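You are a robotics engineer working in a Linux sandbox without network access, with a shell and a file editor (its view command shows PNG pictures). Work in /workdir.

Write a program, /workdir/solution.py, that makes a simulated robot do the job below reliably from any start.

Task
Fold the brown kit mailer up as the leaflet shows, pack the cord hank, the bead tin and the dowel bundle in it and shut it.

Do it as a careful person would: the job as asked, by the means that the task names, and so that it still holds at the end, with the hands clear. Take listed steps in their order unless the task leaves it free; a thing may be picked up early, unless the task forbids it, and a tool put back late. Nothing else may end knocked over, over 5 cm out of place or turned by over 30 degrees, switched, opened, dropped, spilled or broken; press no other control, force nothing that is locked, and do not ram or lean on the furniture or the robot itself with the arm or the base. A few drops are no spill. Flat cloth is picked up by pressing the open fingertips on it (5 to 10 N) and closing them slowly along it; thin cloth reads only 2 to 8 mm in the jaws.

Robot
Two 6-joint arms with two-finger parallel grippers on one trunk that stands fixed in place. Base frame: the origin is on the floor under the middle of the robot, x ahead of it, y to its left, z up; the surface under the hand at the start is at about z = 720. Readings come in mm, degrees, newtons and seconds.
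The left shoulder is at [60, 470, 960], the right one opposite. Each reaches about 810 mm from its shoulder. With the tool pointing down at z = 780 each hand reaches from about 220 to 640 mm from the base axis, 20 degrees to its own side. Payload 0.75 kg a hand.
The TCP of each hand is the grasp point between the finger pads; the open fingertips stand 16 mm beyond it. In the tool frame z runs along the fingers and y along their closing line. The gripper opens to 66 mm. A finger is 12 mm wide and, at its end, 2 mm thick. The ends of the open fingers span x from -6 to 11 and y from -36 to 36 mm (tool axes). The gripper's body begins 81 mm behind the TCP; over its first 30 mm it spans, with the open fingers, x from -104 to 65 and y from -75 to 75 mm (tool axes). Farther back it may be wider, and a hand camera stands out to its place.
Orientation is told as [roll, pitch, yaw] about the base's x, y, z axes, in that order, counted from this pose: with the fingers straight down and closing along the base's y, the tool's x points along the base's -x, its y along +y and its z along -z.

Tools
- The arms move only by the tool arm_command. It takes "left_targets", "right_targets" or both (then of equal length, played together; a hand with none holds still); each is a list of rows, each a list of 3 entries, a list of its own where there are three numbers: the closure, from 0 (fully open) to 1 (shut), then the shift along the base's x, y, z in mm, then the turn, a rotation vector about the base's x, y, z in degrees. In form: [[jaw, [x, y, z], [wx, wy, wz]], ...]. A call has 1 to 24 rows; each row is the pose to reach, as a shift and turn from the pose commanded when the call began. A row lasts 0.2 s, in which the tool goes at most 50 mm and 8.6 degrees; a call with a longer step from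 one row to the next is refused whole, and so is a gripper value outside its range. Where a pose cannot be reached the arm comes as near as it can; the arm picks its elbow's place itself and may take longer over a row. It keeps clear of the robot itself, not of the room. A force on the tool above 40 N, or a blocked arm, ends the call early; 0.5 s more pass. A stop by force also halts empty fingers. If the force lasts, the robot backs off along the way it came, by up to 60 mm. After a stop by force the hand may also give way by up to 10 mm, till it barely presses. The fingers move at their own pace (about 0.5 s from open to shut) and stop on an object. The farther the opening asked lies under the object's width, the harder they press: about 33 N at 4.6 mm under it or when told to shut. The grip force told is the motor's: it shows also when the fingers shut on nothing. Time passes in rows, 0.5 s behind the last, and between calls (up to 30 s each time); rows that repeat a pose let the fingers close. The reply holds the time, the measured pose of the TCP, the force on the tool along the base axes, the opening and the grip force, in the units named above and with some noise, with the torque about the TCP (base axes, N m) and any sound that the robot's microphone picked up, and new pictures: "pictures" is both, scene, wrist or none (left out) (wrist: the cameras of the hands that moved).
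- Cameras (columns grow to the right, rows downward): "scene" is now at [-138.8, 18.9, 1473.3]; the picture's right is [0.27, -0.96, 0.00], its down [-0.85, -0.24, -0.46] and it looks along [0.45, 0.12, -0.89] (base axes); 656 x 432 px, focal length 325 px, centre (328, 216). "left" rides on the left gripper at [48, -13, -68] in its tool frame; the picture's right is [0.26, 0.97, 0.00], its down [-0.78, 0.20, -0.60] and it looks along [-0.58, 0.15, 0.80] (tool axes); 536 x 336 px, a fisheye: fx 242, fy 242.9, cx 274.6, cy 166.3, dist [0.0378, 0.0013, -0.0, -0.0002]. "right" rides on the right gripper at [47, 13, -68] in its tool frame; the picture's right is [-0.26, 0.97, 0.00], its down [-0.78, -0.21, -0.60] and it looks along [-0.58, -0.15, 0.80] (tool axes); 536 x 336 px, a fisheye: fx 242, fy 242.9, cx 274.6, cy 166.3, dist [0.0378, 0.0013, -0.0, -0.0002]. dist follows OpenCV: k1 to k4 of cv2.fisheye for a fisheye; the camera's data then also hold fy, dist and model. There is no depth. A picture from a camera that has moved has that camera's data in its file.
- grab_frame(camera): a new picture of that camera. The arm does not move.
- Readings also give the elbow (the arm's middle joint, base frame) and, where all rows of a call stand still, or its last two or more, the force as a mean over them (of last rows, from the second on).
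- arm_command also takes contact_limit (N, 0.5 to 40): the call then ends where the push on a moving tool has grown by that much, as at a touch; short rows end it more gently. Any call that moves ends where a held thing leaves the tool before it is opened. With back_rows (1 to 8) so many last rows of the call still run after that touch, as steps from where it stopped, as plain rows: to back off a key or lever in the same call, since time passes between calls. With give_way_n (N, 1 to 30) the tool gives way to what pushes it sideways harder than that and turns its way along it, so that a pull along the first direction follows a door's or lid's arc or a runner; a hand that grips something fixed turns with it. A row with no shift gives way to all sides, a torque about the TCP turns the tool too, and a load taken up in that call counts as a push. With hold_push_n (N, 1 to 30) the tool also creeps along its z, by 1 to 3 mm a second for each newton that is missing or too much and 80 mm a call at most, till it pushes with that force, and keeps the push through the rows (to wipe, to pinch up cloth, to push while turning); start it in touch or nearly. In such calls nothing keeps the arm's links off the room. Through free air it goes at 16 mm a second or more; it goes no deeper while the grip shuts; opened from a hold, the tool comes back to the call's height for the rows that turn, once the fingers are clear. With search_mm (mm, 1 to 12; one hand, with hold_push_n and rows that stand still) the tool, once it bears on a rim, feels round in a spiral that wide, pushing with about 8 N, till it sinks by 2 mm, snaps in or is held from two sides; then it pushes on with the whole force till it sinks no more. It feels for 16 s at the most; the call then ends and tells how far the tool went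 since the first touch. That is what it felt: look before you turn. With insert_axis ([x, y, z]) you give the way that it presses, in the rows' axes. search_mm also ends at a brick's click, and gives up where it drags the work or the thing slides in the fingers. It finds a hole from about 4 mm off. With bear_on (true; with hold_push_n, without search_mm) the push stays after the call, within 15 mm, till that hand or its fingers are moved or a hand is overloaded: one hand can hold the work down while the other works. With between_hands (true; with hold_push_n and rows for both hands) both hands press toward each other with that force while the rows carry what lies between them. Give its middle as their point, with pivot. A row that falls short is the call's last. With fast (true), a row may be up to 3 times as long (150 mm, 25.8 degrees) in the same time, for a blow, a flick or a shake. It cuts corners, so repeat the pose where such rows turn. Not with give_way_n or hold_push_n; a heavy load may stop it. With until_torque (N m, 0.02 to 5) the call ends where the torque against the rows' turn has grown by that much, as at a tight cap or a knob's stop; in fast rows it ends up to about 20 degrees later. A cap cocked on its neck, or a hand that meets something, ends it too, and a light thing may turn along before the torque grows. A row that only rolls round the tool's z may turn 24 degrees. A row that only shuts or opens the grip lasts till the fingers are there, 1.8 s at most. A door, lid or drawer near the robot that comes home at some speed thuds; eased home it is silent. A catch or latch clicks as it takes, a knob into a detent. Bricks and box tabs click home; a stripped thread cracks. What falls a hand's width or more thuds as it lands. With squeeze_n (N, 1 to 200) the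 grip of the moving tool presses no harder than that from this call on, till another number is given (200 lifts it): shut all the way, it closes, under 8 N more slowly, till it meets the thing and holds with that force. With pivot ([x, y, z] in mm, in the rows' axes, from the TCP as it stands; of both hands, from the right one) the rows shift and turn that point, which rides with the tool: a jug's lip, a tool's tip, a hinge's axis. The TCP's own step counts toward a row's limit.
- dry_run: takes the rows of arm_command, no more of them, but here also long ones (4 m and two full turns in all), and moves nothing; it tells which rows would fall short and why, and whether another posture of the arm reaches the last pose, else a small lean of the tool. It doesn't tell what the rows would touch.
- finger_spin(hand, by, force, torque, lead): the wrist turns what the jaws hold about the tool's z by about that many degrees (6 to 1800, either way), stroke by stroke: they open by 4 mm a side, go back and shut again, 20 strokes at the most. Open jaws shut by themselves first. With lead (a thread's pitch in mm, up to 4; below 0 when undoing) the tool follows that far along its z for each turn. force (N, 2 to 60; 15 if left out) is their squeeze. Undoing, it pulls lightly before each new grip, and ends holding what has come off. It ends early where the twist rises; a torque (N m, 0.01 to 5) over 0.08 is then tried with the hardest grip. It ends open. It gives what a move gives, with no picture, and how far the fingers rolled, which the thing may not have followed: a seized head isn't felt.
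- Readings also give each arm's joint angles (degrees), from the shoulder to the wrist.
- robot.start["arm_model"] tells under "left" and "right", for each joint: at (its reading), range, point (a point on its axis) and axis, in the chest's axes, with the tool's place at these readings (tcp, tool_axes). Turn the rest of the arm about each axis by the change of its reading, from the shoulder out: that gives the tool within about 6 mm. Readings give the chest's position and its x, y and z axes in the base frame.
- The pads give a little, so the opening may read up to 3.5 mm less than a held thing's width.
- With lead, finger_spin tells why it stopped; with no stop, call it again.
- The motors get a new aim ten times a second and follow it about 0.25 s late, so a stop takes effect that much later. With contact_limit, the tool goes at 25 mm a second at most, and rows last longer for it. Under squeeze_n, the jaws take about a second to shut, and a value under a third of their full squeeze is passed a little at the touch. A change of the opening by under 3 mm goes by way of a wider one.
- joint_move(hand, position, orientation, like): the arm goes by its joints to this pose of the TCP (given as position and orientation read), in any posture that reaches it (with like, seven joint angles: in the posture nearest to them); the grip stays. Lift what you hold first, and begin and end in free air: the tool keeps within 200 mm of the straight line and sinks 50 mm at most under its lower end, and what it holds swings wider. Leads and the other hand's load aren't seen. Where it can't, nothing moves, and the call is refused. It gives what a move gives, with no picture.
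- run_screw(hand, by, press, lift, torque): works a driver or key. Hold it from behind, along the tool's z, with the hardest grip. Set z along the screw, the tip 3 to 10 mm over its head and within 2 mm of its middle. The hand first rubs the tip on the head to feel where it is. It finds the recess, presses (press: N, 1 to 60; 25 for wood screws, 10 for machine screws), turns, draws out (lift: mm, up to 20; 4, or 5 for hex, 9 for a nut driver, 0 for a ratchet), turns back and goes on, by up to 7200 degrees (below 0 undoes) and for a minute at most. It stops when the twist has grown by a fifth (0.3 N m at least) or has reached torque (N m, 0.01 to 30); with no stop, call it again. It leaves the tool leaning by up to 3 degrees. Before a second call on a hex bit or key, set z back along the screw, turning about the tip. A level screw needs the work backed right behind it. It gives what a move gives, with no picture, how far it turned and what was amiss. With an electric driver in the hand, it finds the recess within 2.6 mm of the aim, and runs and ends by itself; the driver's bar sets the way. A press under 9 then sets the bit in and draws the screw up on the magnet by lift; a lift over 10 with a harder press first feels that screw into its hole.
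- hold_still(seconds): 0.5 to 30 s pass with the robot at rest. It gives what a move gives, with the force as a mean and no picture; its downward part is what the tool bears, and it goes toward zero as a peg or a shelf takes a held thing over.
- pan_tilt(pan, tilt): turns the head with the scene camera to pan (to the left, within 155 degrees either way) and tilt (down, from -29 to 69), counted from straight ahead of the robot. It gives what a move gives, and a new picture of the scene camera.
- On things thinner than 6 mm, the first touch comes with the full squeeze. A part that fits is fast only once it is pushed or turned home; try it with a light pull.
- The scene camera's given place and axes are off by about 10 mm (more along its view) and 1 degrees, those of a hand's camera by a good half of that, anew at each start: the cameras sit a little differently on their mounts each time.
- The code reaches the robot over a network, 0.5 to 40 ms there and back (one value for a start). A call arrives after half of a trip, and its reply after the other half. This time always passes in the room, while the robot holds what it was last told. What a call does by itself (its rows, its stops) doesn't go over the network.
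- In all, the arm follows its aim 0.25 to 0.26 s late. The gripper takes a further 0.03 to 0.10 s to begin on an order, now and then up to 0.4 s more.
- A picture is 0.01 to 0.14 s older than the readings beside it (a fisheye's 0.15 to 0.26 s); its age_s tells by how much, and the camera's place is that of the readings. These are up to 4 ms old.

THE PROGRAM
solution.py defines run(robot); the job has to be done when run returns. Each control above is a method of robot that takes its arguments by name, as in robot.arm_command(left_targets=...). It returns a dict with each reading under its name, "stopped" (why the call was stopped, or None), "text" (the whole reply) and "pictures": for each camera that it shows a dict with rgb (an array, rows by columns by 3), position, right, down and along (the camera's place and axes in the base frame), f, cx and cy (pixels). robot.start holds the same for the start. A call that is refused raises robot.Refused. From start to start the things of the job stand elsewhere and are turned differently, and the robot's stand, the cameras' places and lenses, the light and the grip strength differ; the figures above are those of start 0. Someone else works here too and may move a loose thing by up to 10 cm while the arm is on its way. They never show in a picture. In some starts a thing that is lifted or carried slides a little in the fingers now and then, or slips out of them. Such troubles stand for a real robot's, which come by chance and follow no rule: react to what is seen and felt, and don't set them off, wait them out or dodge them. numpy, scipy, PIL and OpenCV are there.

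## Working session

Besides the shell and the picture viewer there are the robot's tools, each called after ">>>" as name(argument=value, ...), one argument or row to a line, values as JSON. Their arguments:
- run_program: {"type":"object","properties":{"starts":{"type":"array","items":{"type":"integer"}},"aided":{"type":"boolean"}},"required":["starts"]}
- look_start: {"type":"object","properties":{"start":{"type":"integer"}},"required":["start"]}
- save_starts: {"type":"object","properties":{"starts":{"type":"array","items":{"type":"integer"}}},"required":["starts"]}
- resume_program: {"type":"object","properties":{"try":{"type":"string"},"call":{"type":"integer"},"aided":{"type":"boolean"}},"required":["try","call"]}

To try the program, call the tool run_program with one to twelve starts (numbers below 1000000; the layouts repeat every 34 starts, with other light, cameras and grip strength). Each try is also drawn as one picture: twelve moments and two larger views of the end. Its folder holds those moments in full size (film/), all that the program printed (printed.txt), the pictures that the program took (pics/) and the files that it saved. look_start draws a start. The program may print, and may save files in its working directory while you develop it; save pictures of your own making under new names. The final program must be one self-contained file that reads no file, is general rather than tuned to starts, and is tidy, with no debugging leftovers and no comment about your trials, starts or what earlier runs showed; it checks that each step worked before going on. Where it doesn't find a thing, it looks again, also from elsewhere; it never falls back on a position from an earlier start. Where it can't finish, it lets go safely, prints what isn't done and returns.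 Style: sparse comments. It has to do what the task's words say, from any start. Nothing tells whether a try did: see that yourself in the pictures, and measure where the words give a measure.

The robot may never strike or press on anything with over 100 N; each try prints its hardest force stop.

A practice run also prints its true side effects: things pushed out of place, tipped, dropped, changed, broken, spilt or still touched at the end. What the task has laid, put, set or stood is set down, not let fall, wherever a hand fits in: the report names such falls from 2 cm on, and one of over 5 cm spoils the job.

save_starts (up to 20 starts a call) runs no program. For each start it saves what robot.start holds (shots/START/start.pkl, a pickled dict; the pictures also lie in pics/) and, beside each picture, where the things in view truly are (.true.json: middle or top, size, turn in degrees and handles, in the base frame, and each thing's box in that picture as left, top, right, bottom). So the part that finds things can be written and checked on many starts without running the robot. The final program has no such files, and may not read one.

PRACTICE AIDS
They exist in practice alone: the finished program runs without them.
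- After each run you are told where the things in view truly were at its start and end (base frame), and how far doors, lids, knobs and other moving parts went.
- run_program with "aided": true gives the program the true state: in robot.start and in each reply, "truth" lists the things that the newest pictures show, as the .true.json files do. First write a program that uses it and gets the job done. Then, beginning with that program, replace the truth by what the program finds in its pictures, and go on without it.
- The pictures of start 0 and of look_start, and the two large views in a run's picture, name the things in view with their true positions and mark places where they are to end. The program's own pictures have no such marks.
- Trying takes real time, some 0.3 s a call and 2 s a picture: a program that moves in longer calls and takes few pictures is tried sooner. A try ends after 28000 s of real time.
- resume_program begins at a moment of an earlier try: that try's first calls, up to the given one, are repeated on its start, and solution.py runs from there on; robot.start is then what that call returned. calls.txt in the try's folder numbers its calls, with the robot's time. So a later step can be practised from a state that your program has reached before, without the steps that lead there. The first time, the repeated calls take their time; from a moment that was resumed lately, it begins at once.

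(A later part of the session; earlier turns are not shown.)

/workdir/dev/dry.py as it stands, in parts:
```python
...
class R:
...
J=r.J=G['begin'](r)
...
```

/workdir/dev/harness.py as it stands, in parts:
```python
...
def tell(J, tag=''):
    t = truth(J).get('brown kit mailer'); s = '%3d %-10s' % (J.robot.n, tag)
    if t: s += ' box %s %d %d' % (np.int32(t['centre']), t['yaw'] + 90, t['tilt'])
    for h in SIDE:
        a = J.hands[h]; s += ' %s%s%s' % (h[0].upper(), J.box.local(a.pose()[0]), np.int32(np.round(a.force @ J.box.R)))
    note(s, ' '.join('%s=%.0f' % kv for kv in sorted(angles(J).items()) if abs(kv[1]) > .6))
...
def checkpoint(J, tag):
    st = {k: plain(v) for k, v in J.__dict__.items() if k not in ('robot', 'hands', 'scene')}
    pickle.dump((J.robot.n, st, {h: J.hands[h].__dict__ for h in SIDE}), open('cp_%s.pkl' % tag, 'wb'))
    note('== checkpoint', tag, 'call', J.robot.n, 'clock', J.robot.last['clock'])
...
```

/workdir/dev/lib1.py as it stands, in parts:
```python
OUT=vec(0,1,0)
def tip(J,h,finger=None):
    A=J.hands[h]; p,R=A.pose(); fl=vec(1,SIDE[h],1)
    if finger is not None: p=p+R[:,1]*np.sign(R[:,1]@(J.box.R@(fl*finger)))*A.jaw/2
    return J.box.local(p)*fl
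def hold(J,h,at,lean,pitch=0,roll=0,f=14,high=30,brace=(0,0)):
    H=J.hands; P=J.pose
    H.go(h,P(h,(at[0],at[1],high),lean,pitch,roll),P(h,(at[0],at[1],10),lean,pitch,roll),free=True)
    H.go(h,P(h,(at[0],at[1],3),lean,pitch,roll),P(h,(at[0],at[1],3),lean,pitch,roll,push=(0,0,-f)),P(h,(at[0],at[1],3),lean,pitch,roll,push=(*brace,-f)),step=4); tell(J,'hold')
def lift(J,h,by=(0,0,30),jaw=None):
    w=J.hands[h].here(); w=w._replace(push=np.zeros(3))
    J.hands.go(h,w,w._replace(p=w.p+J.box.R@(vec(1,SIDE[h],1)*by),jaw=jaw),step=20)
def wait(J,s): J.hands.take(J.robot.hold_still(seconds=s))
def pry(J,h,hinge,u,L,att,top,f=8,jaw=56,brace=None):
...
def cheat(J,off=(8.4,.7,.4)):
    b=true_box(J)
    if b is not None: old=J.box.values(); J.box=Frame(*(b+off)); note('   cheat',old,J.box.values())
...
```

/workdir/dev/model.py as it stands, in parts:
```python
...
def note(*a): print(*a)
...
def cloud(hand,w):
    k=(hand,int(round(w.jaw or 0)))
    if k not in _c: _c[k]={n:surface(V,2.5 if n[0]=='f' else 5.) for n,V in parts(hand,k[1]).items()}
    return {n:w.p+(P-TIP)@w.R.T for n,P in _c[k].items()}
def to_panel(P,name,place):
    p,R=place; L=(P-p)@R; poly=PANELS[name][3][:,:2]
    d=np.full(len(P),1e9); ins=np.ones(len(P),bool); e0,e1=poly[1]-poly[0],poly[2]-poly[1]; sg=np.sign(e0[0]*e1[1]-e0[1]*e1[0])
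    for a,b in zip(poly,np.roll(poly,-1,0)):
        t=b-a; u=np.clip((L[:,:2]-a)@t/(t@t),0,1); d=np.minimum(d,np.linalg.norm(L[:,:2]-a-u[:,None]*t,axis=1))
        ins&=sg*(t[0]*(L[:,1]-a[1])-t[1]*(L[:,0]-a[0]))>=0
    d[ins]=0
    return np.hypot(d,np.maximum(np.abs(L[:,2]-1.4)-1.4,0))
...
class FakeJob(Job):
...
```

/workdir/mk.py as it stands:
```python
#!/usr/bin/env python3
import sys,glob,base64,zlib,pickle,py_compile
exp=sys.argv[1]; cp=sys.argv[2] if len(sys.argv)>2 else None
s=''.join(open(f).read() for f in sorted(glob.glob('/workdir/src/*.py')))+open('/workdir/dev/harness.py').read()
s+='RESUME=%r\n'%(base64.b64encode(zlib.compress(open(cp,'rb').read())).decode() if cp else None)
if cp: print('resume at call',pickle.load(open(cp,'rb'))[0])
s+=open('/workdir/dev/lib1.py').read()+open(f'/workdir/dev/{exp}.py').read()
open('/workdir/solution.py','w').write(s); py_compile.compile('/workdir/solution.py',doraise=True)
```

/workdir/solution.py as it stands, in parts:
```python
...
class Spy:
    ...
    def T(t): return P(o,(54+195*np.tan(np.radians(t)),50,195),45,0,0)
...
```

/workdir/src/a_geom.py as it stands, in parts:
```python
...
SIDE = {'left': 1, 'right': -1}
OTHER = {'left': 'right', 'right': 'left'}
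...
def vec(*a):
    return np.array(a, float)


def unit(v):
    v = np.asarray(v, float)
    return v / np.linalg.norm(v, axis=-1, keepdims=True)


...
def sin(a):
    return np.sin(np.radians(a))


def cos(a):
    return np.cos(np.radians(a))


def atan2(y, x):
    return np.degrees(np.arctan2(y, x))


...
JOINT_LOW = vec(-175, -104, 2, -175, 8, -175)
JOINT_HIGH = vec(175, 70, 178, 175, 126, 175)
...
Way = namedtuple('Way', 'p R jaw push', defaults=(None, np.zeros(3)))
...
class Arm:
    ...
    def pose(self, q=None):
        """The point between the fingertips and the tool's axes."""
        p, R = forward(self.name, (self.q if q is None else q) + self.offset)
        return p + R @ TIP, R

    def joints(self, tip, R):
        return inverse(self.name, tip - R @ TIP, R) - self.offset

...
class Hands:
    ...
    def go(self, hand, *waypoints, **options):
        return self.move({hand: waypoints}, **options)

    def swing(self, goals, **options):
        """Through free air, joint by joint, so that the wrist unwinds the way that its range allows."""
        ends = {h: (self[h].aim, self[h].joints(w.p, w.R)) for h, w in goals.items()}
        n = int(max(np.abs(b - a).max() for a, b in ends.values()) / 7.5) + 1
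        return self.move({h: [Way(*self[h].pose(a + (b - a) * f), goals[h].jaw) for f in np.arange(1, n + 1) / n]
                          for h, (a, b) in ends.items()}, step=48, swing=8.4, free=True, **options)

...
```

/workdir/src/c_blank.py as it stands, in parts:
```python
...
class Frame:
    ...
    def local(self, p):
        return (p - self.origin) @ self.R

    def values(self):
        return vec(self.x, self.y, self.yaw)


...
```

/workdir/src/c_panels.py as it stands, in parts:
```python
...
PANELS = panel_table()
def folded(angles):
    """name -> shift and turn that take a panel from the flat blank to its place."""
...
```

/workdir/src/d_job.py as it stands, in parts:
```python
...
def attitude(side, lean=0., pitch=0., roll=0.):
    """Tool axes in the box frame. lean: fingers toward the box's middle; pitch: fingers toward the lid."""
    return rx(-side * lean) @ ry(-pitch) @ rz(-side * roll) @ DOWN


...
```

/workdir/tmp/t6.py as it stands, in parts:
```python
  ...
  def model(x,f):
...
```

>>> resume_program(
  try="026_start14",
  call=57,
  aided=true,
)

```text
start 14: the program ran to its end; ended at 158 s after 19 calls; force stops 0; side effects: none; picture: runs/035_start14/film.png
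truly, at the start (base frame, mm): brown kit mailer middle [343.0, 16.0, 721.0], turned -91.0 degrees; cord hank middle [587.0, 211.0, 730.0], turned -115.0 degrees; brown kit mailer inside top [347.0, 16.0, 723.0], turned -91.0 degrees; bead tin middle [462.0, 215.0, 730.0], turned 17.0 degrees; dowel bundle middle [479.0, -205.0, 728.0], turned -31.0 degrees; brown kit mailer right back ear middle [423.0, -99.0, 721.0], turned to 0.0 degrees (shut 90.0, open 0.0); brown kit mailer right outer wall middle [341.0, -107.0, 721.0], turned to -0.0 degrees (shut 90.0, open 0.0); brown kit mailer right wall top middle [340.0, -139.0, 721.0], turned to 0.0 degrees (shut 90.0, open 0.0); brown kit mailer right inner wall middle [339.0, -171.0, 721.0], turned to 0.0 degrees (shut 90.0, open 0.0); brown kit mailer right lid wing middle [506.0, -91.0, 721.0], turned to 0.0 degrees (shut 90.0, open 0.0); brown kit mailer back wall middle [427.0, 14.0, 721.0], turned to -0.0 degrees (shut 90.0, open 0.0); brown kit mailer right front ear middle [259.0, -96.0, 721.0], turned to -0.0 degrees (shut 90.0, open 0.0); brown kit mailer left wall top middle [347.0, 171.0, 721.0], turned to 0.0 degrees (shut 90.0, open 0.0); brown kit mailer left inner wall middle [347.0, 202.0, 721.0], turned to 0.0 degrees (shut 90.0, open 0.0); brown kit mailer left outer wall middle [346.0, 138.0, 721.0], turned to -0.0 degrees (shut 90.0, open 0.0); brown kit mailer lid middle [508.0, 12.0, 721.0], turned to -0.0 degrees (shut 90.0, open 0.0)
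truly, at the end (base frame, mm): brown kit mailer middle [392.0, 14.0, 722.0], turned -90.0 degrees; cord hank middle [587.0, 211.0, 730.0], turned -115.0 degrees; brown kit mailer inside top [396.0, 14.0, 723.0], turned -90.0 degrees; bead tin middle [466.0, 215.0, 730.0], turned 18.0 degrees; dowel bundle middle [492.0, -207.0, 728.0], turned -34.0 degrees; brown kit mailer left inner wall middle [393.0, 201.0, 722.0], turned to 0.1 degrees (shut 90.0, open 0.0); brown kit mailer left wall top middle [392.0, 169.0, 722.0], turned to 0.8 degrees (shut 90.0, open 0.0); brown kit mailer left outer wall middle [392.0, 137.0, 722.0], turned to -0.0 degrees (shut 90.0, open 0.0); brown kit mailer left back ear middle [456.0, 127.0, 747.0], turned to -1.1 degrees (shut 90.0, open 0.0); brown kit mailer left front ear middle [311.0, 128.0, 722.0], turned to 0.6 degrees (shut 90.0, open 0.0); brown kit mailer front wall middle [309.0, 15.0, 722.0], turned to 0.0 degrees (shut 90.0, open 0.0); brown kit mailer left lid wing middle [485.0, 117.0, 826.0], turned to 0.1 degrees (shut 90.0, open 0.0); brown kit mailer back wall middle [456.0, 14.0, 749.0], turned to 69.8 degrees (shut 90.0, open 0.0); brown kit mailer lid middle [484.0, 14.0, 825.0], turned to -0.0 degrees (shut 90.0, open 0.0); yellow cord peg middle [377.0, 367.0, 730.0], turned -90.0 degrees; brown kit mailer right front ear middle [309.0, -99.0, 722.0], turned to 0.0 degrees (shut 90.0, open 0.0)
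truly, parts that move: brown kit mailer right back ear turns from 90 (shut) to 0 (open) degrees: 0 at the start, -1.1 to 0 on the way, -1.1 at the end; brown kit mailer right outer wall turns from 90 (shut) to 0 (open) degrees: -0 at the start, -0 to 0.1 on the way, 0 at the end; brown kit mailer right wall top turns from 90 (shut) to 0 (open) degrees: 0 at the start, 0 to 1 on the way, 1 at the end; brown kit mailer right inner wall turns from 90 (shut) to 0 (open) degrees: 0 at the start, 0 to 0 on the way, 0 at the end; brown kit mailer right lid wing turns from 90 (shut) to 0 (open) degrees: 0 at the start, 0 to 20.8 on the way, 20.8 at the end; brown kit mailer back wall turns from 90 (shut) to 0 (open) degrees: -0 at the start, -0 to 79.7 on the way, 69.8 at the end; brown kit mailer right front ear turns from 90 (shut) to 0 (open) degrees: -0 at the start, -0 to -0 on the way, 0 at the end; brown kit mailer left wall top turns from 90 (shut) to 0 (open) degrees: 0 at the start, 0 to 0.8 on the way, 0.8 at the end
```

```bash
cd /workdir; cut -c1-260 $(ls -d runs/* | tail -1)/out.txt
```

```text
   !! 61 ["right hand out of reach, approached as far as the arm can: row 2 (row 2: the arm would meet the robot's body; short by 21.0 mm and 0.0 degrees)"]
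 61 ready      box [392  12 721] -1 0 L[ 47.2  51.7 195.8][-9  6  0] R[-107.5   22.9   54. ][-1 -5  3] B=80 Lid=1 lBE=-1 rW=21
 62 tipped     box [393  12 725] -1 4 L[127.4  50.8 198.6][-12   7   1] R[-107.6   23.    53.9][ 1 -3  4] B=70 lBE=-1 rW=21
   !! 63 ["right hand out of reach, approached as far as the arm can: row 1 (row 1: the arm would meet the robot's body; short by 8.0 mm and 1.0 degrees)"]
 63 under      box [393  12 725] -1 4 L[128.   50.2 199.3][-13   7   0] R[-107.6   23.1   53.8][-1 -8  4] B=70 lBE=-1 rW=21
 64 rests      box [392  12 721] -1 0 L[ 56.6  50.5 197.1][12 -8 -3] R[-107.6   23.2   53.8][-1 -8  4] B=70 lBE=-1 rW=21
 68 hold       box [392  12 722] -1 0 L[  8.  152.4   2. ][ 0 -1 20] R[-107.7   24.    53.4][ 1 -5  4] B=70 lBE=-1 rT=1
 69 b45        box [392  12 722] -1 0 L[  8.  152.5   2. ][ 1 -2 20] R[-68.1  61.2  37.9][ 1  2 -6] B=70 lBE=-1 rBE=-1
      [-80.9 -63.1  32.4]
 70 b90        box [392  12 722] -1 0 L[  7.9 152.5   2. ][ 0 -1 21] R[-32.2  57.8  55.1][ -5 -13   3] B=70 lBE=-1
      [-44.9 -59.9  49.6]
 71 b135       box [392  12 722] -1 0 L[  7.9 152.5   2. ][ 0 -2 21] R[-5.4 57.5 39.6][ -6 -13   3] B=70 lBE=-1 rBE=-1
      [-18.2 -59.4  34.2]
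 72 b158       box [392  12 722] -1 0 L[  7.9 152.5   2. ][ 0 -3 21] R[-0.8 59.9 23. ][ -6 -11   5] B=70 lBE=-1 rBE=-1
      [-13.6 -61.7  17.6]
 73 dwelt      box [392  12 722] -1 0 L[  7.9 152.5   1.9][ 1 -2 21] R[-0.2 60.9 22.7][-4 -6  3] B=70 lBE=-1 rBE=-1
 74 back       box [392  12 722] -1 0 L[  7.9 152.5   1.9][ 2 -2 22] R[-60.6  65.8  46.2][ 6 15 -7] B=70 lBE=-1 rBE=-1
 76 free       box [392  14 722] 0 0 L[  4.6 175.   47.5][ 7 -4 -7] R[-70.6  64.4  81.6][ 4 13 -6] B=70 lBE=-1
== checkpoint front call 76 clock 157.7
```

```bash
cd /workdir; cat > dev/x9.py <<'E'
def main(J):
    H=J.hands; h='right'; P=J.pose; o='left'
    lift(J,o,(0,10,25))
    H.swing({h:P(h,(-77,130,70),6,0,0,56)})
    hold(J,o,(-22,20),40,5,-180,f=15)
    a=pry(J,h,(-77,90),(0,1),49,(6,0,0),38,f=6)
    if not a: return
    lift(J,h,(0,12,8)); tell(J,'pried')
    def S(y,z): return P(h,(-86,y,z),45,0,0,50,finger=OUT)
    H.go(h,S(155,35),S(152,10),free=True); H.go(h,S(146,4),free=True); tell(J,'beside')
    H.go(h,S(120,3),S(96,2),S(96,2)._replace(push=J.box.R@vec(0,3,0)),step=6); tell(J,'under'); note('     ',tip(J,h,OUT))
    def B(b,r=38):
        n=vec(-sin(b),0,-cos(b)); roll=-atan2(sin(b),cos(b)*sin(45))
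        return P(h,vec(-54-r*cos(b),np.interp(b,[0,30],[96,88]),2+r*sin(b))+np.interp(b,[0,30],[0,3])*n,45,0,roll,50,push=-4*n*min(1,b/15),finger=n+vec(0,1e-3,0))
    for part in ((8,15,22),(35,50),(65,80)):
        H.go(h,*[B(b) for b in part],step=10); tell(J,'b%d'%part[-1]); note('     ',tip(J,h,(-1,1,0)))
    wait(J,3); lift(J,h,(-10,40,30)); tell(J,'out')
    lift(J,o,(0,15,25)); hold(J,o,(12,120),42,5,-180,f=18)
    def G(b,r=46,o=3,f=4):
        return P(h,(-54-r*cos(b)-o*sin(b),-45,1.4+r*sin(b)-o*cos(b)),20,np.interp(b,[70,130],[4,14]),-90,0,push=f*vec(sin(b),0,cos(b)))
    H.go(h,P(h,(-100,100,80),25,4,-90,0),P(h,(-108,-45,66),20,4,-90,0),P(h,(-106,-45,28),20,4,-90,0),free=True); tell(J,'behind')
    checkpoint(J,'behind')
    for part in ((50,70,85),(100,115,130),(140,150),(158,)):
        H.go(h,*[G(b) for b in part],step=12); tell(J,'b%d'%part[-1])
    wait(J,8); tell(J,'dwelt')
    H.go(h,*[G(b,f=0) for b in (135,120,105,90,75)],step=25); tell(J,'back')
    lift(J,h,(0,0,45)); lift(J,'left',(0,20,50)); tell(J,'free')
    checkpoint(J,'front')
E
./mk.py x9 runs/026_start14/cp_front0.pkl; python3 dev/dry.py
python3 - <<'E'
exec(open('/workdir/dev/model.py').read())
for roll in (0,-45,-90,45): print(roll, attitude(-1,45,0,roll)[:,1], np.round(attitude(-1,45,0,roll),2).T.tolist())
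E
```

```text
resume at call 57
dry run ok, 51 s
0 [0.  0.7 0.7] [[-1.0, 0.0, 0.0], [0.0, 0.71, 0.71], [0.0, 0.71, -0.71]]
-45 [0.7 0.5 0.5] [[-0.71, 0.5, 0.5], [0.71, 0.5, 0.5], [0.0, 0.71, -0.71]]
-90 [1. 0. 0.] [[-0.0, 0.71, 0.71], [1.0, 0.0, 0.0], [0.0, 0.71, -0.71]]
45 [-0.7  0.5  0.5] [[-0.71, -0.5, -0.5], [-0.71, 0.5, 0.5], [0.0, 0.71, -0.71]]
```

>>> resume_program(
  try="026_start14",
  call=57,
  aided=true,
)

```text
start 14: the program ran to its end; ended at 171 s after 31 calls; force stops 0; side effects: none; picture: runs/036_start14/film.png
truly, at the start (base frame, mm): brown kit mailer middle [343.0, 16.0, 721.0], turned -91.0 degrees; cord hank middle [587.0, 211.0, 730.0], turned -115.0 degrees; brown kit mailer inside top [347.0, 16.0, 723.0], turned -91.0 degrees; bead tin middle [462.0, 215.0, 730.0], turned 17.0 degrees; dowel bundle middle [479.0, -205.0, 728.0], turned -31.0 degrees; brown kit mailer right back ear middle [423.0, -99.0, 721.0], turned to 0.0 degrees (shut 90.0, open 0.0); brown kit mailer right outer wall middle [341.0, -107.0, 721.0], turned to -0.0 degrees (shut 90.0, open 0.0); brown kit mailer right wall top middle [340.0, -139.0, 721.0], turned to 0.0 degrees (shut 90.0, open 0.0); brown kit mailer right inner wall middle [339.0, -171.0, 721.0], turned to 0.0 degrees (shut 90.0, open 0.0); brown kit mailer right lid wing middle [506.0, -91.0, 721.0], turned to 0.0 degrees (shut 90.0, open 0.0); brown kit mailer back wall middle [427.0, 14.0, 721.0], turned to -0.0 degrees (shut 90.0, open 0.0); brown kit mailer right front ear middle [259.0, -96.0, 721.0], turned to -0.0 degrees (shut 90.0, open 0.0); brown kit mailer left wall top middle [347.0, 171.0, 721.0], turned to 0.0 degrees (shut 90.0, open 0.0);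 brown kit mailer left inner wall middle [347.0, 202.0, 721.0], turned to 0.0 degrees (shut 90.0, open 0.0); brown kit mailer left outer wall middle [346.0, 138.0, 721.0], turned to -0.0 degrees (shut 90.0, open 0.0); brown kit mailer lid middle [508.0, 12.0, 721.0], turned to -0.0 degrees (shut 90.0, open 0.0)
truly, at the end (base frame, mm): brown kit mailer middle [397.0, 15.0, 722.0], turned -89.0 degrees; cord hank middle [587.0, 211.0, 730.0], turned -115.0 degrees; brown kit mailer inside top [401.0, 15.0, 723.0], turned -89.0 degrees; bead tin middle [466.0, 215.0, 730.0], turned 18.0 degrees; dowel bundle middle [502.0, -207.0, 728.0], turned -38.0 degrees; brown kit mailer left wall top middle [393.0, 170.0, 722.0], turned to 0.9 degrees (shut 90.0, open 0.0); brown kit mailer left outer wall middle [394.0, 138.0, 721.0], turned to -0.0 degrees (shut 90.0, open 0.0); brown kit mailer left back ear middle [454.0, 130.0, 749.0], turned to -1.1 degrees (shut 90.0, open 0.0); brown kit mailer left inner wall middle [392.0, 202.0, 722.0], turned to 0.0 degrees (shut 90.0, open 0.0); brown kit mailer left lid wing middle [469.0, 120.0, 831.0], turned to 0.1 degrees (shut 90.0, open 0.0); brown kit mailer front wall middle [314.0, 13.0, 725.0], turned to 7.0 degrees (shut 90.0, open 0.0); brown kit mailer left front ear middle [313.0, 127.0, 725.0], turned to 0.6 degrees (shut 90.0, open 0.0); brown kit mailer back wall middle [456.0, 16.0, 750.0], turned to 78.6 degrees (shut 90.0, open 0.0); brown kit mailer lid middle [472.0, 17.0, 830.0], turned to 0.7 degrees (shut 90.0, open 0.0); brown kit mailer right front ear middle [320.0, -92.0, 743.0], turned to 49.7 degrees (shut 90.0, open 0.0); brown kit mailer tuck flap middle [486.0, 17.0, 906.0], turned to 0.1 degrees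 (shut 90.0, open 0.0)
truly, parts that move: brown kit mailer right back ear turns from 90 (shut) to 0 (open) degrees: 0 at the start, -1.1 to 0 on the way, -1.1 at the end; brown kit mailer right outer wall turns from 90 (shut) to 0 (open) degrees: -0 at the start, -0 to 0.1 on the way, 0.1 at the end; brown kit mailer right wall top turns from 90 (shut) to 0 (open) degrees: 0 at the start, 0 to 1 on the way, 0.9 at the end; brown kit mailer right inner wall turns from 90 (shut) to 0 (open) degrees: 0 at the start, 0 to 0 on the way, 0 at the end; brown kit mailer right lid wing turns from 90 (shut) to 0 (open) degrees: 0 at the start, 0 to 20.8 on the way, 20.7 at the end; brown kit mailer back wall turns from 90 (shut) to 0 (open) degrees: -0 at the start, -0 to 79.7 on the way, 78.6 at the end; brown kit mailer right front ear turns from 90 (shut) to 0 (open) degrees: -0 at the start, -0 to 89.7 on the way, 49.7 at the end; brown kit mailer left wall top turns from 90 (shut) to 0 (open) degrees: 0 at the start, 0 to 0.9 on the way, 0.9 at the end
```

```bash
cd /workdir; cut -c1-260 $(ls -d runs/* | tail -1)/out.txt
```

```text
 61 hold       box [393  11 721] -1 0 L[-21.2  18.6   3.8][-4  6 21] R[ -75.4 -130.8   69.7][ 6  7 -4] B=80 Lid=1 lBE=-1 rBE=-1 rT=1 rW=21
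   edge 48.9 -0.0 from 60.6 0.2
 65 arc18      box [393  11 721] -1 0 L[-21.1  18.6   3.8][-5  5 21] R[ -76.7 -109.3   16.5][ 1 -7 -6] B=80 Lid=1 lBE=-1 rBE=-1 rFE=16 rT=1
      angle 16 r 0.1 t 2.5
 66 arc34      box [393  11 721] -1 0 L[-21.1  18.6   3.7][-4  5 22] R[ -76.7 -105.    27.7][-1 -7 -4] B=80 Lid=1 lBE=-1 rBE=-1 rFE=30 rT=1 rW=21
      angle 30 r 0.7 t 2.3
 67 arc41      box [393  11 721] -1 0 L[-21.1  18.6   3.7][-4  6 22] R[ -76.6 -101.7   33.1][ 0 -9 -2] B=80 Lid=1 lBE=-1 rBE=-1 rFE=37 rT=1 rW=21
      angle 37 r 0.8 t 2.2
 68 pried      box [393  11 721] -1 0 L[-21.1  18.5   3.7][-4  6 22] R[ -73.6 -112.3   41.8][ 5  7 -6] B=80 Lid=1 lBE=-1 rBE=-1 rFE=13 rT=1 rW=21
 70 beside     box [393  11 721] -1 0 L[-21.1  18.5   3.7][-6  7 23] R[ -84.2 -128.1   22.2][-3 -4  4] B=80 Lid=1 lBE=-1 rBE=-1 rFE=13 rT=1
 71 under      box [393  11 721] -1 0 L[-21.   18.4   3.7][-5  8 24] R[-86.8 -75.2  20.6][-4 -7  6] B=80 Lid=1 lBE=-1 rBE=-1 rFE=38 rT=1
      [-86.9  92.9   2.9]
 72 b22        box [393  11 721] -1 0 L[-20.9  18.4   3.7][-5  6 24] R[-75.3 -79.6  25.3][ -3  -5 -10] B=80 F=9 Lid=1 lBE=-1 rBE=-1 rFE=47 rT=1
      [-87.9  95.   10.1]
 73 b50        box [397  13 721] 1 0 L[-18.3  19.9   4. ][-3  4 19] R[-56.1 -88.3  29. ][ -4  -5 -12] B=79 F=26 Lid=1 lBE=-1 rBE=-1 rFE=55 rT=1 rW=21
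      [-77.7  97.4  20.2]
 74 b80        box [398  14 721] 1 0 L[-17.6  20.3   4. ][-4  5 21] R[-23.  -94.5  40.5][-5 -4  3] B=79 F=10 Lid=1 lBE=-1 lO=1 rBE=-1 rFE=89 rT=1 rW=21
      [-47.9  95.8  38.3]
 76 out        box [398  14 721] 1 0 L[-17.4  20.2   4. ][-3  6 21] R[ -47.6 -126.3   68.6][ 6  5 -6] B=79 F=7 Lid=1 lBE=-1 lO=1 rBE=-1 rFE=50 rT=1 rW=21
 79 hold       box [397  15 721] 1 0 L[ 13.3 120.2   2.7][ 2  0 21] R[ -48.5 -126.8   69.2][ 5  4 -6] B=79 lBE=-1 rBE=-1 rFE=50 rT=1 rW=21
 80 behind     box [397  15 721] 1 0 L[ 13.4 120.2   2.6][ 2  1 21] R[-107.5   41.6   23.8][-4 -9  3] B=79 F=7 Lid=1 lBE=-1 rBE=-1 rFE=50 rT=1
== checkpoint behind call 80 clock 153.6
 81 b85        box [397  15 721] 1 0 L[ 13.3 120.2   2.7][ 1  0 19] R[-39.2  37.8  50.9][-3 -6  3] B=79 F=7 Lid=1 lBE=-1 rBE=-1 rFE=50 rW=21
 82 b130       box [397  15 721] 1 0 L[ 13.3 120.2   2.7][ 1  0 19] R[-10.2  35.1  34. ][-4 -6  3] B=79 F=7 Lid=1 lBE=-1 rBE=-1 rFE=50 rW=21
 83 b150       box [397  15 721] 1 0 L[ 13.3 120.2   2.7][ 1  0 20] R[-7.5 36.9 19.1][ -6 -10   4] B=79 F=7 Lid=1 lBE=-1 rBE=-1 rFE=50 rW=21
 84 b158       box [397  15 721] 1 0 L[ 13.3 120.2   2.7][ 2  0 20] R[-6.9 38.2 13.1][-6 -9  4] B=79 F=7 Lid=1 lBE=-1 rBE=-1 rFE=50 rW=21
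 85 dwelt      box [397  15 721] 1 0 L[ 13.3 120.2   2.7][ 1  0 20] R[-6.2 38.9 12.9][-3 -5  3] B=79 F=7 Lid=1 lBE=-1 rBE=-1 rFE=50 rW=21
 86 back       box [397  15 721] 1 0 L[ 13.3 120.2   2.7][ 1  0 20] R[-70.7  44.5  39. ][ 7 13 -7] B=79 F=7 Lid=1 lBE=-1 rBE=-1 rFE=50 rW=21
 88 free       box [397  15 722] 1 0 L[ 11.5 140.3  51. ][ 6 -4 -7] R[-71.3  45.4  84.1][ 1  3 -6] B=79 F=7 Lid=1 lBE=-1 rFE=50 rW=21
== checkpoint front call 88 clock 171.5
```

```bash
cd /workdir; cat >> dev/lib1.py <<'E'
def pinch(J,h,panel,at,angs,toward,jaw=0,push=(0,0,0),back=0,up=0):
    "fingertips either side of a panel's point (flat coords, y toward the hand); tool axis nearest to toward (mirrored); up: roll hint"
    fl=vec(1,SIDE[h],1); p,R=folded(angs)[panel]; n=R[:,2]; z=fl*toward; z=unit(z-(z@n)*n)
    y=n*(-SIDE[h] if up==0 else SIDE[h])
    return Way(J.box(p+R@vec(at[0],at[1]*SIDE[h],1.4)-back*z),J.box.R@np.c_[np.cross(y,z),y,z],jaw,J.box.R@(fl*push))
E
python3 - <<'E'
s=open('/workdir/dev/x9.py').read()
a=s.index("    def S(y,z)"); b=s.index("    lift(J,o,(0,15,25))")
s=s[:a]+'''    ear=h+' front ear'
    def B(b,jaw=0,back=0,f=0,e=None):
        e=np.interp(b,[10,80],[42,25]) if e is None else e
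        return pinch(J,h,ear,(-88,112),{'front':b,ear:e},(0,-.65,-.75),jaw,f*vec(sin(b),0,cos(b)),back)
    def S(y,z): return P(h,(-88,y,z),48,0,0,30,finger=OUT)
    H.go(h,S(155,35),S(152,10),free=True); H.go(h,S(146,4),free=True); tell(J,'beside')
    H.go(h,S(118,4),B(0,30),B(0),step=8,squeeze_n=15); wait(J,.6); tell(J,'pinched'); note(H[h].gap,J.robot.last['right_grasp_force'])
    for part in ((8,15,22),(35,50),(65,80)):
        H.go(h,*[B(b,f=4*min(1,b/15)) for b in part],step=10); tell(J,'b%d'%part[-1]); note('     ',J.box.local(B(part[-1]).p))
    wait(J,3); H.go(h,B(60),B(45,e=20),B(45,30,e=20),B(45,30,45,e=20),step=20); tell(J,'out')
'''+s[b:]
s=s.replace("38,f=6)","45,f=6)")
open('/workdir/dev/x9.py','w').write(s)
E
./mk.py x9 runs/026_start14/cp_front0.pkl; python3 dev/dry.py
```

```text
resume at call 57
dry run ok, 53 s
```

>>> resume_program(
  try="026_start14",
  call=57,
  aided=true,
)

```text
start 14: the program ran to its end; ended at 175 s after 32 calls; force stops 0; side effects: none; picture: runs/037_start14/film.png
truly, at the start (base frame, mm): brown kit mailer middle [343.0, 16.0, 721.0], turned -91.0 degrees; cord hank middle [587.0, 211.0, 730.0], turned -115.0 degrees; brown kit mailer inside top [347.0, 16.0, 723.0], turned -91.0 degrees; bead tin middle [462.0, 215.0, 730.0], turned 17.0 degrees; dowel bundle middle [479.0, -205.0, 728.0], turned -31.0 degrees; brown kit mailer right back ear middle [423.0, -99.0, 721.0], turned to 0.0 degrees (shut 90.0, open 0.0); brown kit mailer right outer wall middle [341.0, -107.0, 721.0], turned to -0.0 degrees (shut 90.0, open 0.0); brown kit mailer right wall top middle [340.0, -139.0, 721.0], turned to 0.0 degrees (shut 90.0, open 0.0); brown kit mailer right inner wall middle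 [339.0, -171.0, 721.0], turned to 0.0 degrees (shut 90.0, open 0.0); brown kit mailer right lid wing middle [506.0, -91.0, 721.0], turned to 0.0 degrees (shut 90.0, open 0.0); brown kit mailer back wall middle [427.0, 14.0, 721.0], turned to -0.0 degrees (shut 90.0, open 0.0); brown kit mailer right front ear middle [259.0, -96.0, 721.0], turned to -0.0 degrees (shut 90.0, open 0.0); brown kit mailer left wall top middle [347.0, 171.0, 721.0], turned to 0.0 degrees (shut 90.0, open 0.0); brown kit mailer left inner wall middle [347.0, 202.0, 721.0], turned to 0.0 degrees (shut 90.0, open 0.0); brown kit mailer left outer wall middle [346.0, 138.0, 721.0], turned to -0.0 degrees (shut 90.0, open 0.0); brown kit mailer lid middle [508.0, 12.0, 721.0], turned to -0.0 degrees (shut 90.0, open 0.0)
truly, at the end (base frame, mm): brown kit mailer middle [396.0, 16.0, 722.0], turned -90.0 degrees; cord hank middle [587.0, 211.0, 730.0], turned -115.0 degrees; brown kit mailer inside top [400.0, 16.0, 723.0], turned -90.0 degrees; bead tin middle [467.0, 215.0, 730.0], turned 17.0 degrees; dowel bundle middle [498.0, -207.0, 728.0], turned -36.0 degrees; brown kit mailer left wall top middle [396.0, 171.0, 722.0], turned to 1.3 degrees (shut 90.0, open 0.0); brown kit mailer left outer wall middle [396.0, 139.0, 721.0], turned to -0.0 degrees (shut 90.0, open 0.0); brown kit mailer left back ear middle [455.0, 130.0, 749.0], turned to -1.1 degrees (shut 90.0, open 0.0); brown kit mailer left inner wall middle [395.0, 203.0, 722.0], turned to 0.0 degrees (shut 90.0, open 0.0); brown kit mailer front wall middle [341.0, 16.0, 750.0], turned to 88.0 degrees (shut 90.0, open 0.0); brown kit mailer left front ear middle [336.0, 129.0, 749.0], turned to -12.9 degrees (shut 90.0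, open 0.0); brown kit mailer left lid wing middle [470.0, 120.0, 831.0], turned to 0.1 degrees (shut 90.0, open 0.0); brown kit mailer lid middle [470.0, 16.0, 830.0], turned to 1.1 degrees (shut 90.0, open 0.0); brown kit mailer back wall middle [456.0, 16.0, 750.0], turned to 79.2 degrees (shut 90.0, open 0.0); brown kit mailer right front ear middle [339.0, -98.0, 749.0], turned to -7.0 degrees (shut 90.0, open 0.0); brown kit mailer tuck flap middle [483.0, 16.0, 907.0], turned to 0.1 degrees (shut 90.0, open 0.0)
truly, parts that move: brown kit mailer right back ear turns from 90 (shut) to 0 (open) degrees: 0 at the start, -1.1 to 0 on the way, -1.1 at the end; brown kit mailer right outer wall turns from 90 (shut) to 0 (open) degrees: -0 at the start, -3 to 0.1 on the way, 0 at the end; brown kit mailer right wall top turns from 90 (shut) to 0 (open) degrees: 0 at the start, 0 to 1 on the way, 1 at the end; brown kit mailer right inner wall turns from 90 (shut) to 0 (open) degrees: 0 at the start, 0 to 0 on the way, 0 at the end; brown kit mailer right lid wing turns from 90 (shut) to 0 (open) degrees: 0 at the start, 0 to 20.8 on the way, 20.7 at the end; brown kit mailer back wall turns from 90 (shut) to 0 (open) degrees: -0 at the start, -0 to 79.7 on the way, 79.2 at the end; brown kit mailer right front ear turns from 90 (shut) to 0 (open) degrees: -0 at the start, -30.8 to 46.3 on the way, -7 at the end; brown kit mailer left wall top turns from 90 (shut) to 0 (open) degrees: 0 at the start, 0 to 1.3 on the way, 1.3 at the end
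```

```bash
cd /workdir; cut -c1-260 $(ls -d runs/* | tail -1)/out.txt
```

```text
 61 hold       box [393  11 721] -1 0 L[-21.1  18.3   3.8][-6  7 23] R[ -75.3 -130.8   69.8][ 6  7 -4] B=80 Lid=1 lBE=-1 rBE=-1 rT=1 rW=21
   edge 48.7 -0.0 from 60.8 0.2
 65 arc18      box [393  11 721] -1 0 L[-21.1  18.2   3.7][-3  6 22] R[ -77.3 -109.1   16. ][ 0 -8 -6] B=80 Lid=1 lBE=-1 rBE=-1 rFE=16 rT=1
      angle 16 r 0.1 t 2.5
 66 arc33      box [393  11 721] -1 0 L[-21.1  18.3   3.7][-3  6 21] R[ -77.3 -104.5   27.3][ 0 -8 -3] B=80 Lid=1 lBE=-1 rBE=-1 rFE=30 rT=1 rW=21
      angle 30 r 0.3 t 2.3
 67 arc48      box [393  11 721] -1 0 L[-21.   18.4   3.7][-4  4 21] R[-77.1 -96.2  39. ][-1 -8  0] B=80 Lid=1 lBE=-1 rBE=-1 rFE=46 rT=1 rW=21
      angle 47 r 1.1 t 2.2
 68 pried      box [393  11 721] -1 0 L[-21.1  18.3   3.7][-4  5 22] R[ -73. -109.   45.][ 5  8 -5] B=80 Lid=1 lBE=-1 rBE=-1 rFE=18 rT=1 rW=21
 70 beside     box [393  11 721] -1 0 L[-21.   18.2   3.7][-3  5 21] R[ -87.2 -134.8   16.3][-3 -3  5] B=80 Lid=1 lBE=-1 rBE=-1 rFE=18 rT=1
 72 pinched    box [393  11 721] -1 0 L[-21.   18.2   3.7][-3  4 21] R[ -87.7 -105.1   16.7][ 0 -1  1] B=80 Lid=1 lBE=-1 rBE=-1 rFE=42 rT=1
2.2 16.0
 73 b22        box [393  11 721] -1 0 L[-21.   18.1   3.8][-2  4 21] R[ -81.7 -105.8   24.6][  5   6 -16] B=80 F=14 Lid=1 lBE=-1 rBE=-1 rFE=41 rT=1
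      [ -80.3 -107.1   27. ]
 74 b50        box [393  11 721] -1 0 L[-20.8  18.    3.8][-3  3 20] R[ -69.3 -107.8   32.4][-4  0 -9] B=80 F=36 Lid=1 lBE=-1 rBE=-1 rFE=39 rT=1 rW=21
      [ -66.9 -108.6   35. ]
 75 b80        box [394  11 721] 0 0 L[-20.6  18.3   4.2][-2  2 19] R[ -49.1 -112.6   33.5][-10  -3   0] B=80 F=71 Lid=1 lBE=-1 rBE=-1 rFE=32 rT=1 rW=21
      [ -50.7 -109.9   36.5]
 77 out        box [394  12 721] 0 0 L[-20.1  18.2   4.1][-1  2 20] R[ -79.  -145.    57.1][ 3  3 -8] B=80 F=38 Lid=1 lBE=-1 rBE=-1 rFE=20 rT=1
 80 hold       box [394  12 721] 0 0 L[ 14.5 120.7   2.9][ 3 -4 16] R[ -79.7 -145.3   58.1][ 3  4 -7] B=80 F=38 lBE=-1 rBE=-1 rFE=20 rT=1
 81 behind     box [394  12 721] 0 0 L[ 14.5 120.9   2.8][ 2 -4 15] R[-107.4   43.    24.8][ -5 -10   4] B=80 F=38 Lid=1 lBE=-1 rBE=-1 rFE=20 rT=1
== checkpoint behind call 81 clock 157.4
 82 b85        box [395  15 721] 0 0 L[ 16.5 123.6   2.7][ 1  0 18] R[-58.1  47.1  49.1][-6 -2  2] B=79 F=92 Lid=1 lBE=-1 rBE=-1 rFE=20 rW=21
 83 b130       box [395  15 723] 0 1 L[ 16.5 123.7   2.7][ 1  0 18] R[-28.7  47.1  36.8][-8 -8  6] B=79 F=130 Lid=1 lBE=-1 lO=1 rBE=-1 rFE=5 rO=-3 rW=21
 84 b150       box [396  15 721] 0 0 L[ 16.8 124.    2.6][ 2 -2 18] R[-23.6  48.9  30.4][-14 -17  17] B=79 F=139 Lid=1 lBE=-1 lFE=-5 rBE=-1 rFE=-2 rW=21
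 85 b158       box [396  16 721] 0 0 L[ 17.1 124.5   2.5][ 2  0 18] R[-21.8  50.7  28.6][-15 -18  21] B=79 F=142 Lid=1 lBE=-1 lFE=-9 rBE=-1 rFE=-9 rW=21
 86 dwelt      box [396  16 721] 0 0 L[ 17.  124.4   2.6][ 2  0 19] R[-18.9  50.8  24.8][-10 -10  15] B=79 F=149 Lid=1 lBE=-1 lFE=-30 rBE=-1 rFE=-31 rW=21
 87 back       box [396  16 721] 0 0 L[ 16.9 124.4   2.7][ 0  1 20] R[-71.8  43.3  37.8][ 6 12 -6] B=79 F=88 Lid=1 lBE=-1 lFE=-13 rBE=-1 rFE=-7 rW=21
 89 free       box [396  16 722] 0 0 L[ 11.4 141.7  50.8][ 6 -4 -8] R[-70.9  44.   83. ][ 2  2 -6] B=79 F=88 Lid=1 lBE=-1 lFE=-13 rFE=-7 rW=21
== checkpoint front call 89 clock 175.2
```

```bash
cd /workdir; cat >> dev/model.py <<'E'
def gaps(J,h,w,angles,skip=()):
    "smallest clearance and what it is between; skip: (part prefix, panel substring)"
    pl=folded(angles); best=(99,'')
    for n,P in cloud(h,w).items():
        L=J.box.local(P[::2])
        if n[0]!='f': best=min(best,(L[:,2].min()-3,n+'/table'))
        for k in PANELS:
            if abs(pl[k][1][2,2]-1)<1e-6 and abs(pl[k][0][2])<1e-6: continue
            if any(n.startswith(a) and b in k for a,b in skip): continue
            c=pl[k][0]+pl[k][1]@PANELS[k][3].mean(0)
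            if np.linalg.norm(L-c,axis=1).min()>130: continue
            best=min(best,(to_panel(L,k,pl[k]).min(),n+'/'+k))
    return best
def rank(J,h,make,options,skip=(),top=6,other=None):
    "make(option) -> list of (Way, angles)"
    res=[]; T=cKDTree(np.vstack(list(cloud(OTHER[h],other).values()))) if other else None
    for o in options:
        seq=make(*o); q=np.array([J.hands[h].joints(w.p,w.R) for w,_ in seq])
        m=min((q-JOINT_LOW).min(),(JOINT_HIGH-q).min())
        if m<4 or (len(q)>1 and np.abs(np.diff(q,axis=0)).max()>100): continue
        g=min(gaps(J,h,w,a,skip)+(i,) for i,(w,a) in enumerate(seq))
        if T: g=min(g,min((T.query(np.vstack(list(cloud(h,w).values())))[0].min()-8,'hand',i) for i,(w,a) in enumerate(seq)))
        res.append((round(g[0],1),round(m),o,g[1:]))
    for r in sorted(res,reverse=True)[:top]: print('  ',r)
E
cat > tmp/q.py <<'E'
exec(open('/workdir/dev/model.py').read())
from itertools import product
J=FakeJob(Frame(400,0,0)); h='right'
for s,name in ((1,'right back ear'),(-1,'right front ear')):
    def make(lean,pitch,roll,jaw):
        out=[]
        for e in (-25,45,90,140):
            at=(s*(54-36*sin(e)+4*cos(e)),90+36*cos(e)+4*sin(e),24)
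            out.append((J.pose(h,at,lean,pitch,roll,jaw,finger=(s,0,0)),{'front':85,'back':88,name:max(e,0),'right back ear' if s<0 else 'x':80}))
        return out
    print(name); rank(J,h,make,[o for o in product((30,40,50),(-10,0,10,20,30),(0,-45,-90,-135,-180),(0,36)) if not (o[3] and o[2] in (0,-180))],skip=(('f',name),('r+',name),('r-',name)),top=8)
print('hold')
def make(x,y,lean,pitch,roll): return [(J.pose(h,(x,y,3),lean,pitch,roll),{'front':88,'back':88,'right back ear':88,'right front ear':88,'right outer':90,'right top':90,'right inner':90})]
rank(J,h,make,product((-5,5,15),(20,35),(5,15,25),(10,20,28),(0,-45,-90,-135,-180,45,90,135,180)),top=14)
E
time python3 tmp/q.py
```

```text
right back ear
   (np.float64(12.8), 22, (50, 20, -180, 0), ('cam/right wing', 3))
   (np.float64(10.8), 24, (50, 10, -180, 0), ('cam/right wing', 3))
   (np.float64(6.5), 21, (50, 20, -135, 36), ('f-/back', 0))
   (np.float64(6.2), 24, (50, 10, 0, 0), ('house/right wing', 3))
   (np.float64(5.6), 6, (50, 30, -180, 0), ('rail/right front ear', 3))
   (np.float64(4.1), 6, (40, 20, -135, 36), ('f-/back', 0))
   (np.float64(3.5), 8, (50, 30, -45, 0), ('rail/right front ear', 3))
   (np.float64(3.1), 24, (50, 10, -90, 0), ('rail/right wing', 3))
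right front ear
   (np.float64(10.3), 28, (50, 0, -180, 0), ('r-/front', 3))
   (np.float64(9.9), 25, (50, -10, -180, 0), ('cam/right wing', 3))
   (np.float64(9.9), 22, (40, 0, -180, 0), ('f-/front', 3))
   (np.float64(8.9), 28, (50, 0, -90, 0), ('rail/right wing', 3))
   (np.float64(8.9), 22, (40, 0, -90, 0), ('rail/right wing', 3))
   (np.float64(7.8), 28, (50, 0, -135, 0), ('f-/front', 3))
   (np.float64(7.5), 28, (50, 0, -45, 0), ('rail/right wing', 3))
   (np.float64(6.6), 25, (50, 10, 0, 0), ('r+/front', 3))
hold
   (np.float64(12.3), 21, (-5, 35, 5, 10, 180), ('r+/front', 0))
   (np.float64(12.3), 21, (-5, 35, 5, 10, -180), ('r+/front', 0))
   (np.float64(12.3), 18, (-5, 20, 5, 10, 180), ('r+/front', 0))
   (np.float64(12.3), 18, (-5, 20, 5, 10, -180), ('r+/front', 0))
   (np.float64(10.3), 23, (-5, 20, 15, 10, 180), ('r+/front', 0))
   (np.float64(10.3), 23, (-5, 20, 15, 10, -180), ('r+/front', 0))
   (np.float64(9.9), 11, (5, 20, 5, 20, -90), ('r-/front', 0))
   (np.float64(9.9), 10, (5, 35, 5, 20, -90), ('r-/front', 0))
   (np.float64(9.5), 21, (15, 35, 5, 20, 180), ('cam/lid', 0))
   (np.float64(9.5), 21, (15, 35, 5, 20, -180), ('cam/lid', 0))
   (np.float64(9.5), 19, (15, 20, 5, 20, 180), ('cam/lid', 0))
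   (np.float64(9.5), 19, (15, 20, 5, 20, -180), ('cam/lid', 0))
   (np.float64(8.8), 22, (5, 35, 5, 20, 180), ('r+/front', 0))
   (np.float64(8.8), 22, (5, 35, 5, 20, -180), ('r+/front', 0))
real	0m18.639s
user	0m18.333s
sys	0m0.153s
```

```bash
cd /workdir; cat > dev/x11.py <<'E'
def ears(J,h):
    H=J.hands; P=J.pose; o=OTHER[h]
    H.swing({h:P(h,(60,200,70),50,15,-180,0),o:P(o,(0,190,70),35,0,-180,0)})
    hold(J,o,(0,165),35,0,-180,f=14)
    for s,pitch,x0 in ((1,15,80),(-1,0,-76)):
        def E(e,f=1.5): return P(h,(s*(54-35*sin(e)+3*cos(e)),90+35*cos(e)+3*sin(e),25),50,pitch,-180,push=f*vec(-s*cos(e),-sin(e),0))
        H.go(h,P(h,(x0,170,40),50,pitch,-180),P(h,(x0,125,25),50,pitch,-180),free=True)
        H.go(h,*[E(e) for e in range(0,91,18)],step=15); tell(J,'ear90')
        H.go(h,*[E(e) for e in (110,128,145)],step=15); wait(J,3); tell(J,'ear145')
        H.go(h,*[E(e,0) for e in (120,95,70)],P(h,(s*15,170,45),50,pitch,-180),step=25); tell(J,'out')
    lift(J,o,(0,25,50))
def main(J):
    cheat(J)
    ears(J,'right'); cheat(J); ears(J,'left')
    tell(J,'done'); checkpoint(J,'ears')
E
./mk.py x11 runs/037_start14/cp_front.pkl; python3 dev/dry.py
```

```text
resume at call 89
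dry run ok, 49 s
```

>>> resume_program(
  try="037_start14",
  call=89,
  aided=true,
)

```text
start 14: the program ran to its end; ended at 227 s after 28 calls; force stops 0; side effects: none; picture: runs/038_start14/film.png
truly, at the start (base frame, mm): brown kit mailer middle [343.0, 16.0, 721.0], turned -91.0 degrees; cord hank middle [587.0, 211.0, 730.0], turned -115.0 degrees; brown kit mailer inside top [347.0, 16.0, 723.0], turned -91.0 degrees; bead tin middle [462.0, 215.0, 730.0], turned 17.0 degrees; dowel bundle middle [479.0, -205.0, 728.0], turned -31.0 degrees; brown kit mailer right back ear middle [423.0, -99.0, 721.0], turned to 0.0 degrees (shut 90.0, open 0.0); brown kit mailer right outer wall middle [341.0, -107.0, 721.0], turned to -0.0 degrees (shut 90.0, open 0.0); brown kit mailer right wall top middle [340.0, -139.0, 721.0], turned to 0.0 degrees (shut 90.0, open 0.0); brown kit mailer right inner wall middle [339.0, -171.0, 721.0], turned to 0.0 degrees (shut 90.0, open 0.0); brown kit mailer right lid wing middle [506.0, -91.0, 721.0], turned to 0.0 degrees (shut 90.0, open 0.0); brown kit mailer back wall middle [427.0, 14.0, 721.0], turned to -0.0 degrees (shut 90.0, open 0.0); brown kit mailer right front ear middle [259.0, -96.0, 721.0], turned to -0.0 degrees (shut 90.0, open 0.0); brown kit mailer left wall top middle [347.0, 171.0, 721.0], turned to 0.0 degrees (shut 90.0, open 0.0); brown kit mailer left inner wall middle [347.0, 202.0, 721.0], turned to 0.0 degrees (shut 90.0, open 0.0); brown kit mailer left outer wall middle [346.0, 138.0, 721.0], turned to -0.0 degrees (shut 90.0, open 0.0); brown kit mailer lid middle [508.0, 12.0, 721.0], turned to -0.0 degrees (shut 90.0, open 0.0)
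truly, at the end (base frame, mm): brown kit mailer middle [398.0, 11.0, 722.0], turned -90.0 degrees; cord hank middle [587.0, 211.0, 730.0], turned -115.0 degrees; brown kit mailer inside top [402.0, 11.0, 723.0], turned -90.0 degrees; bead tin middle [477.0, 213.0, 730.0], turned 23.0 degrees; dowel bundle middle [499.0, -207.0, 728.0], turned -36.0 degrees; brown kit mailer left inner wall middle [400.0, 197.0, 722.0], turned to 0.8 degrees (shut 90.0, open 0.0); brown kit mailer right inner wall middle [397.0, -176.0, 722.0], turned to 0.3 degrees (shut 90.0, open 0.0); brown kit mailer left wall top middle [400.0, 166.0, 722.0], turned to -0.8 degrees (shut 90.0, open 0.0); brown kit mailer right wall top middle [397.0, -144.0, 722.0], turned to -0.3 degrees (shut 90.0, open 0.0); brown kit mailer left outer wall middle [399.0, 133.0, 722.0], turned to 0.3 degrees (shut 90.0, open 0.0); brown kit mailer right outer wall middle [398.0, -112.0, 722.0], turned to 0.0 degrees (shut 90.0, open 0.0); brown kit mailer left front ear middle [362.0, 102.0, 754.0], turned to 87.5 degrees (shut 90.0, open 0.0); brown kit mailer left back ear middle [437.0, 103.0, 754.0], turned to 84.3 degrees (shut 90.0, open 0.0); brown kit mailer right front ear middle [360.0, -82.0, 754.0], turned to 82.5 degrees (shut 90.0, open 0.0); brown kit mailer right back ear middle [436.0, -82.0, 754.0], turned to 84.8 degrees (shut 90.0, open 0.0); brown kit mailer right lid wing middle [473.0, -92.0, 831.0], turned to 20.7 degrees (shut 90.0, open 0.0)
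truly, parts that move: brown kit mailer right back ear turns from 90 (shut) to 0 (open) degrees: 0 at the start, -1.1 to 149.8 on the way, 84.8 at the end; brown kit mailer right outer wall turns from 90 (shut) to 0 (open) degrees: -0 at the start, -3 to 0.1 on the way, 0 at the end; brown kit mailer right wall top turns from 90 (shut) to 0 (open) degrees: 0 at the start, -0.8 to 1.3 on the way, -0.3 at the end; brown kit mailer right inner wall turns from 90 (shut) to 0 (open) degrees: 0 at the start, 0 to 1.2 on the way, 0.3 at the end; brown kit mailer right lid wing turns from 90 (shut) to 0 (open) degrees: 0 at the start, 0 to 20.8 on the way, 20.7 at the end; brown kit mailer back wall turns from 90 (shut) to 0 (open) degrees: -0 at the start, -0 to 91.3 on the way, 75 at the end; brown kit mailer right front ear turns from 90 (shut) to 0 (open) degrees: -0 at the start, -30.8 to 145.7 on the way, 82.5 at the end; brown kit mailer left wall top turns from 90 (shut) to 0 (open) degrees: 0 at the start, -0.8 to 0 on the way, -0.8 at the end
```

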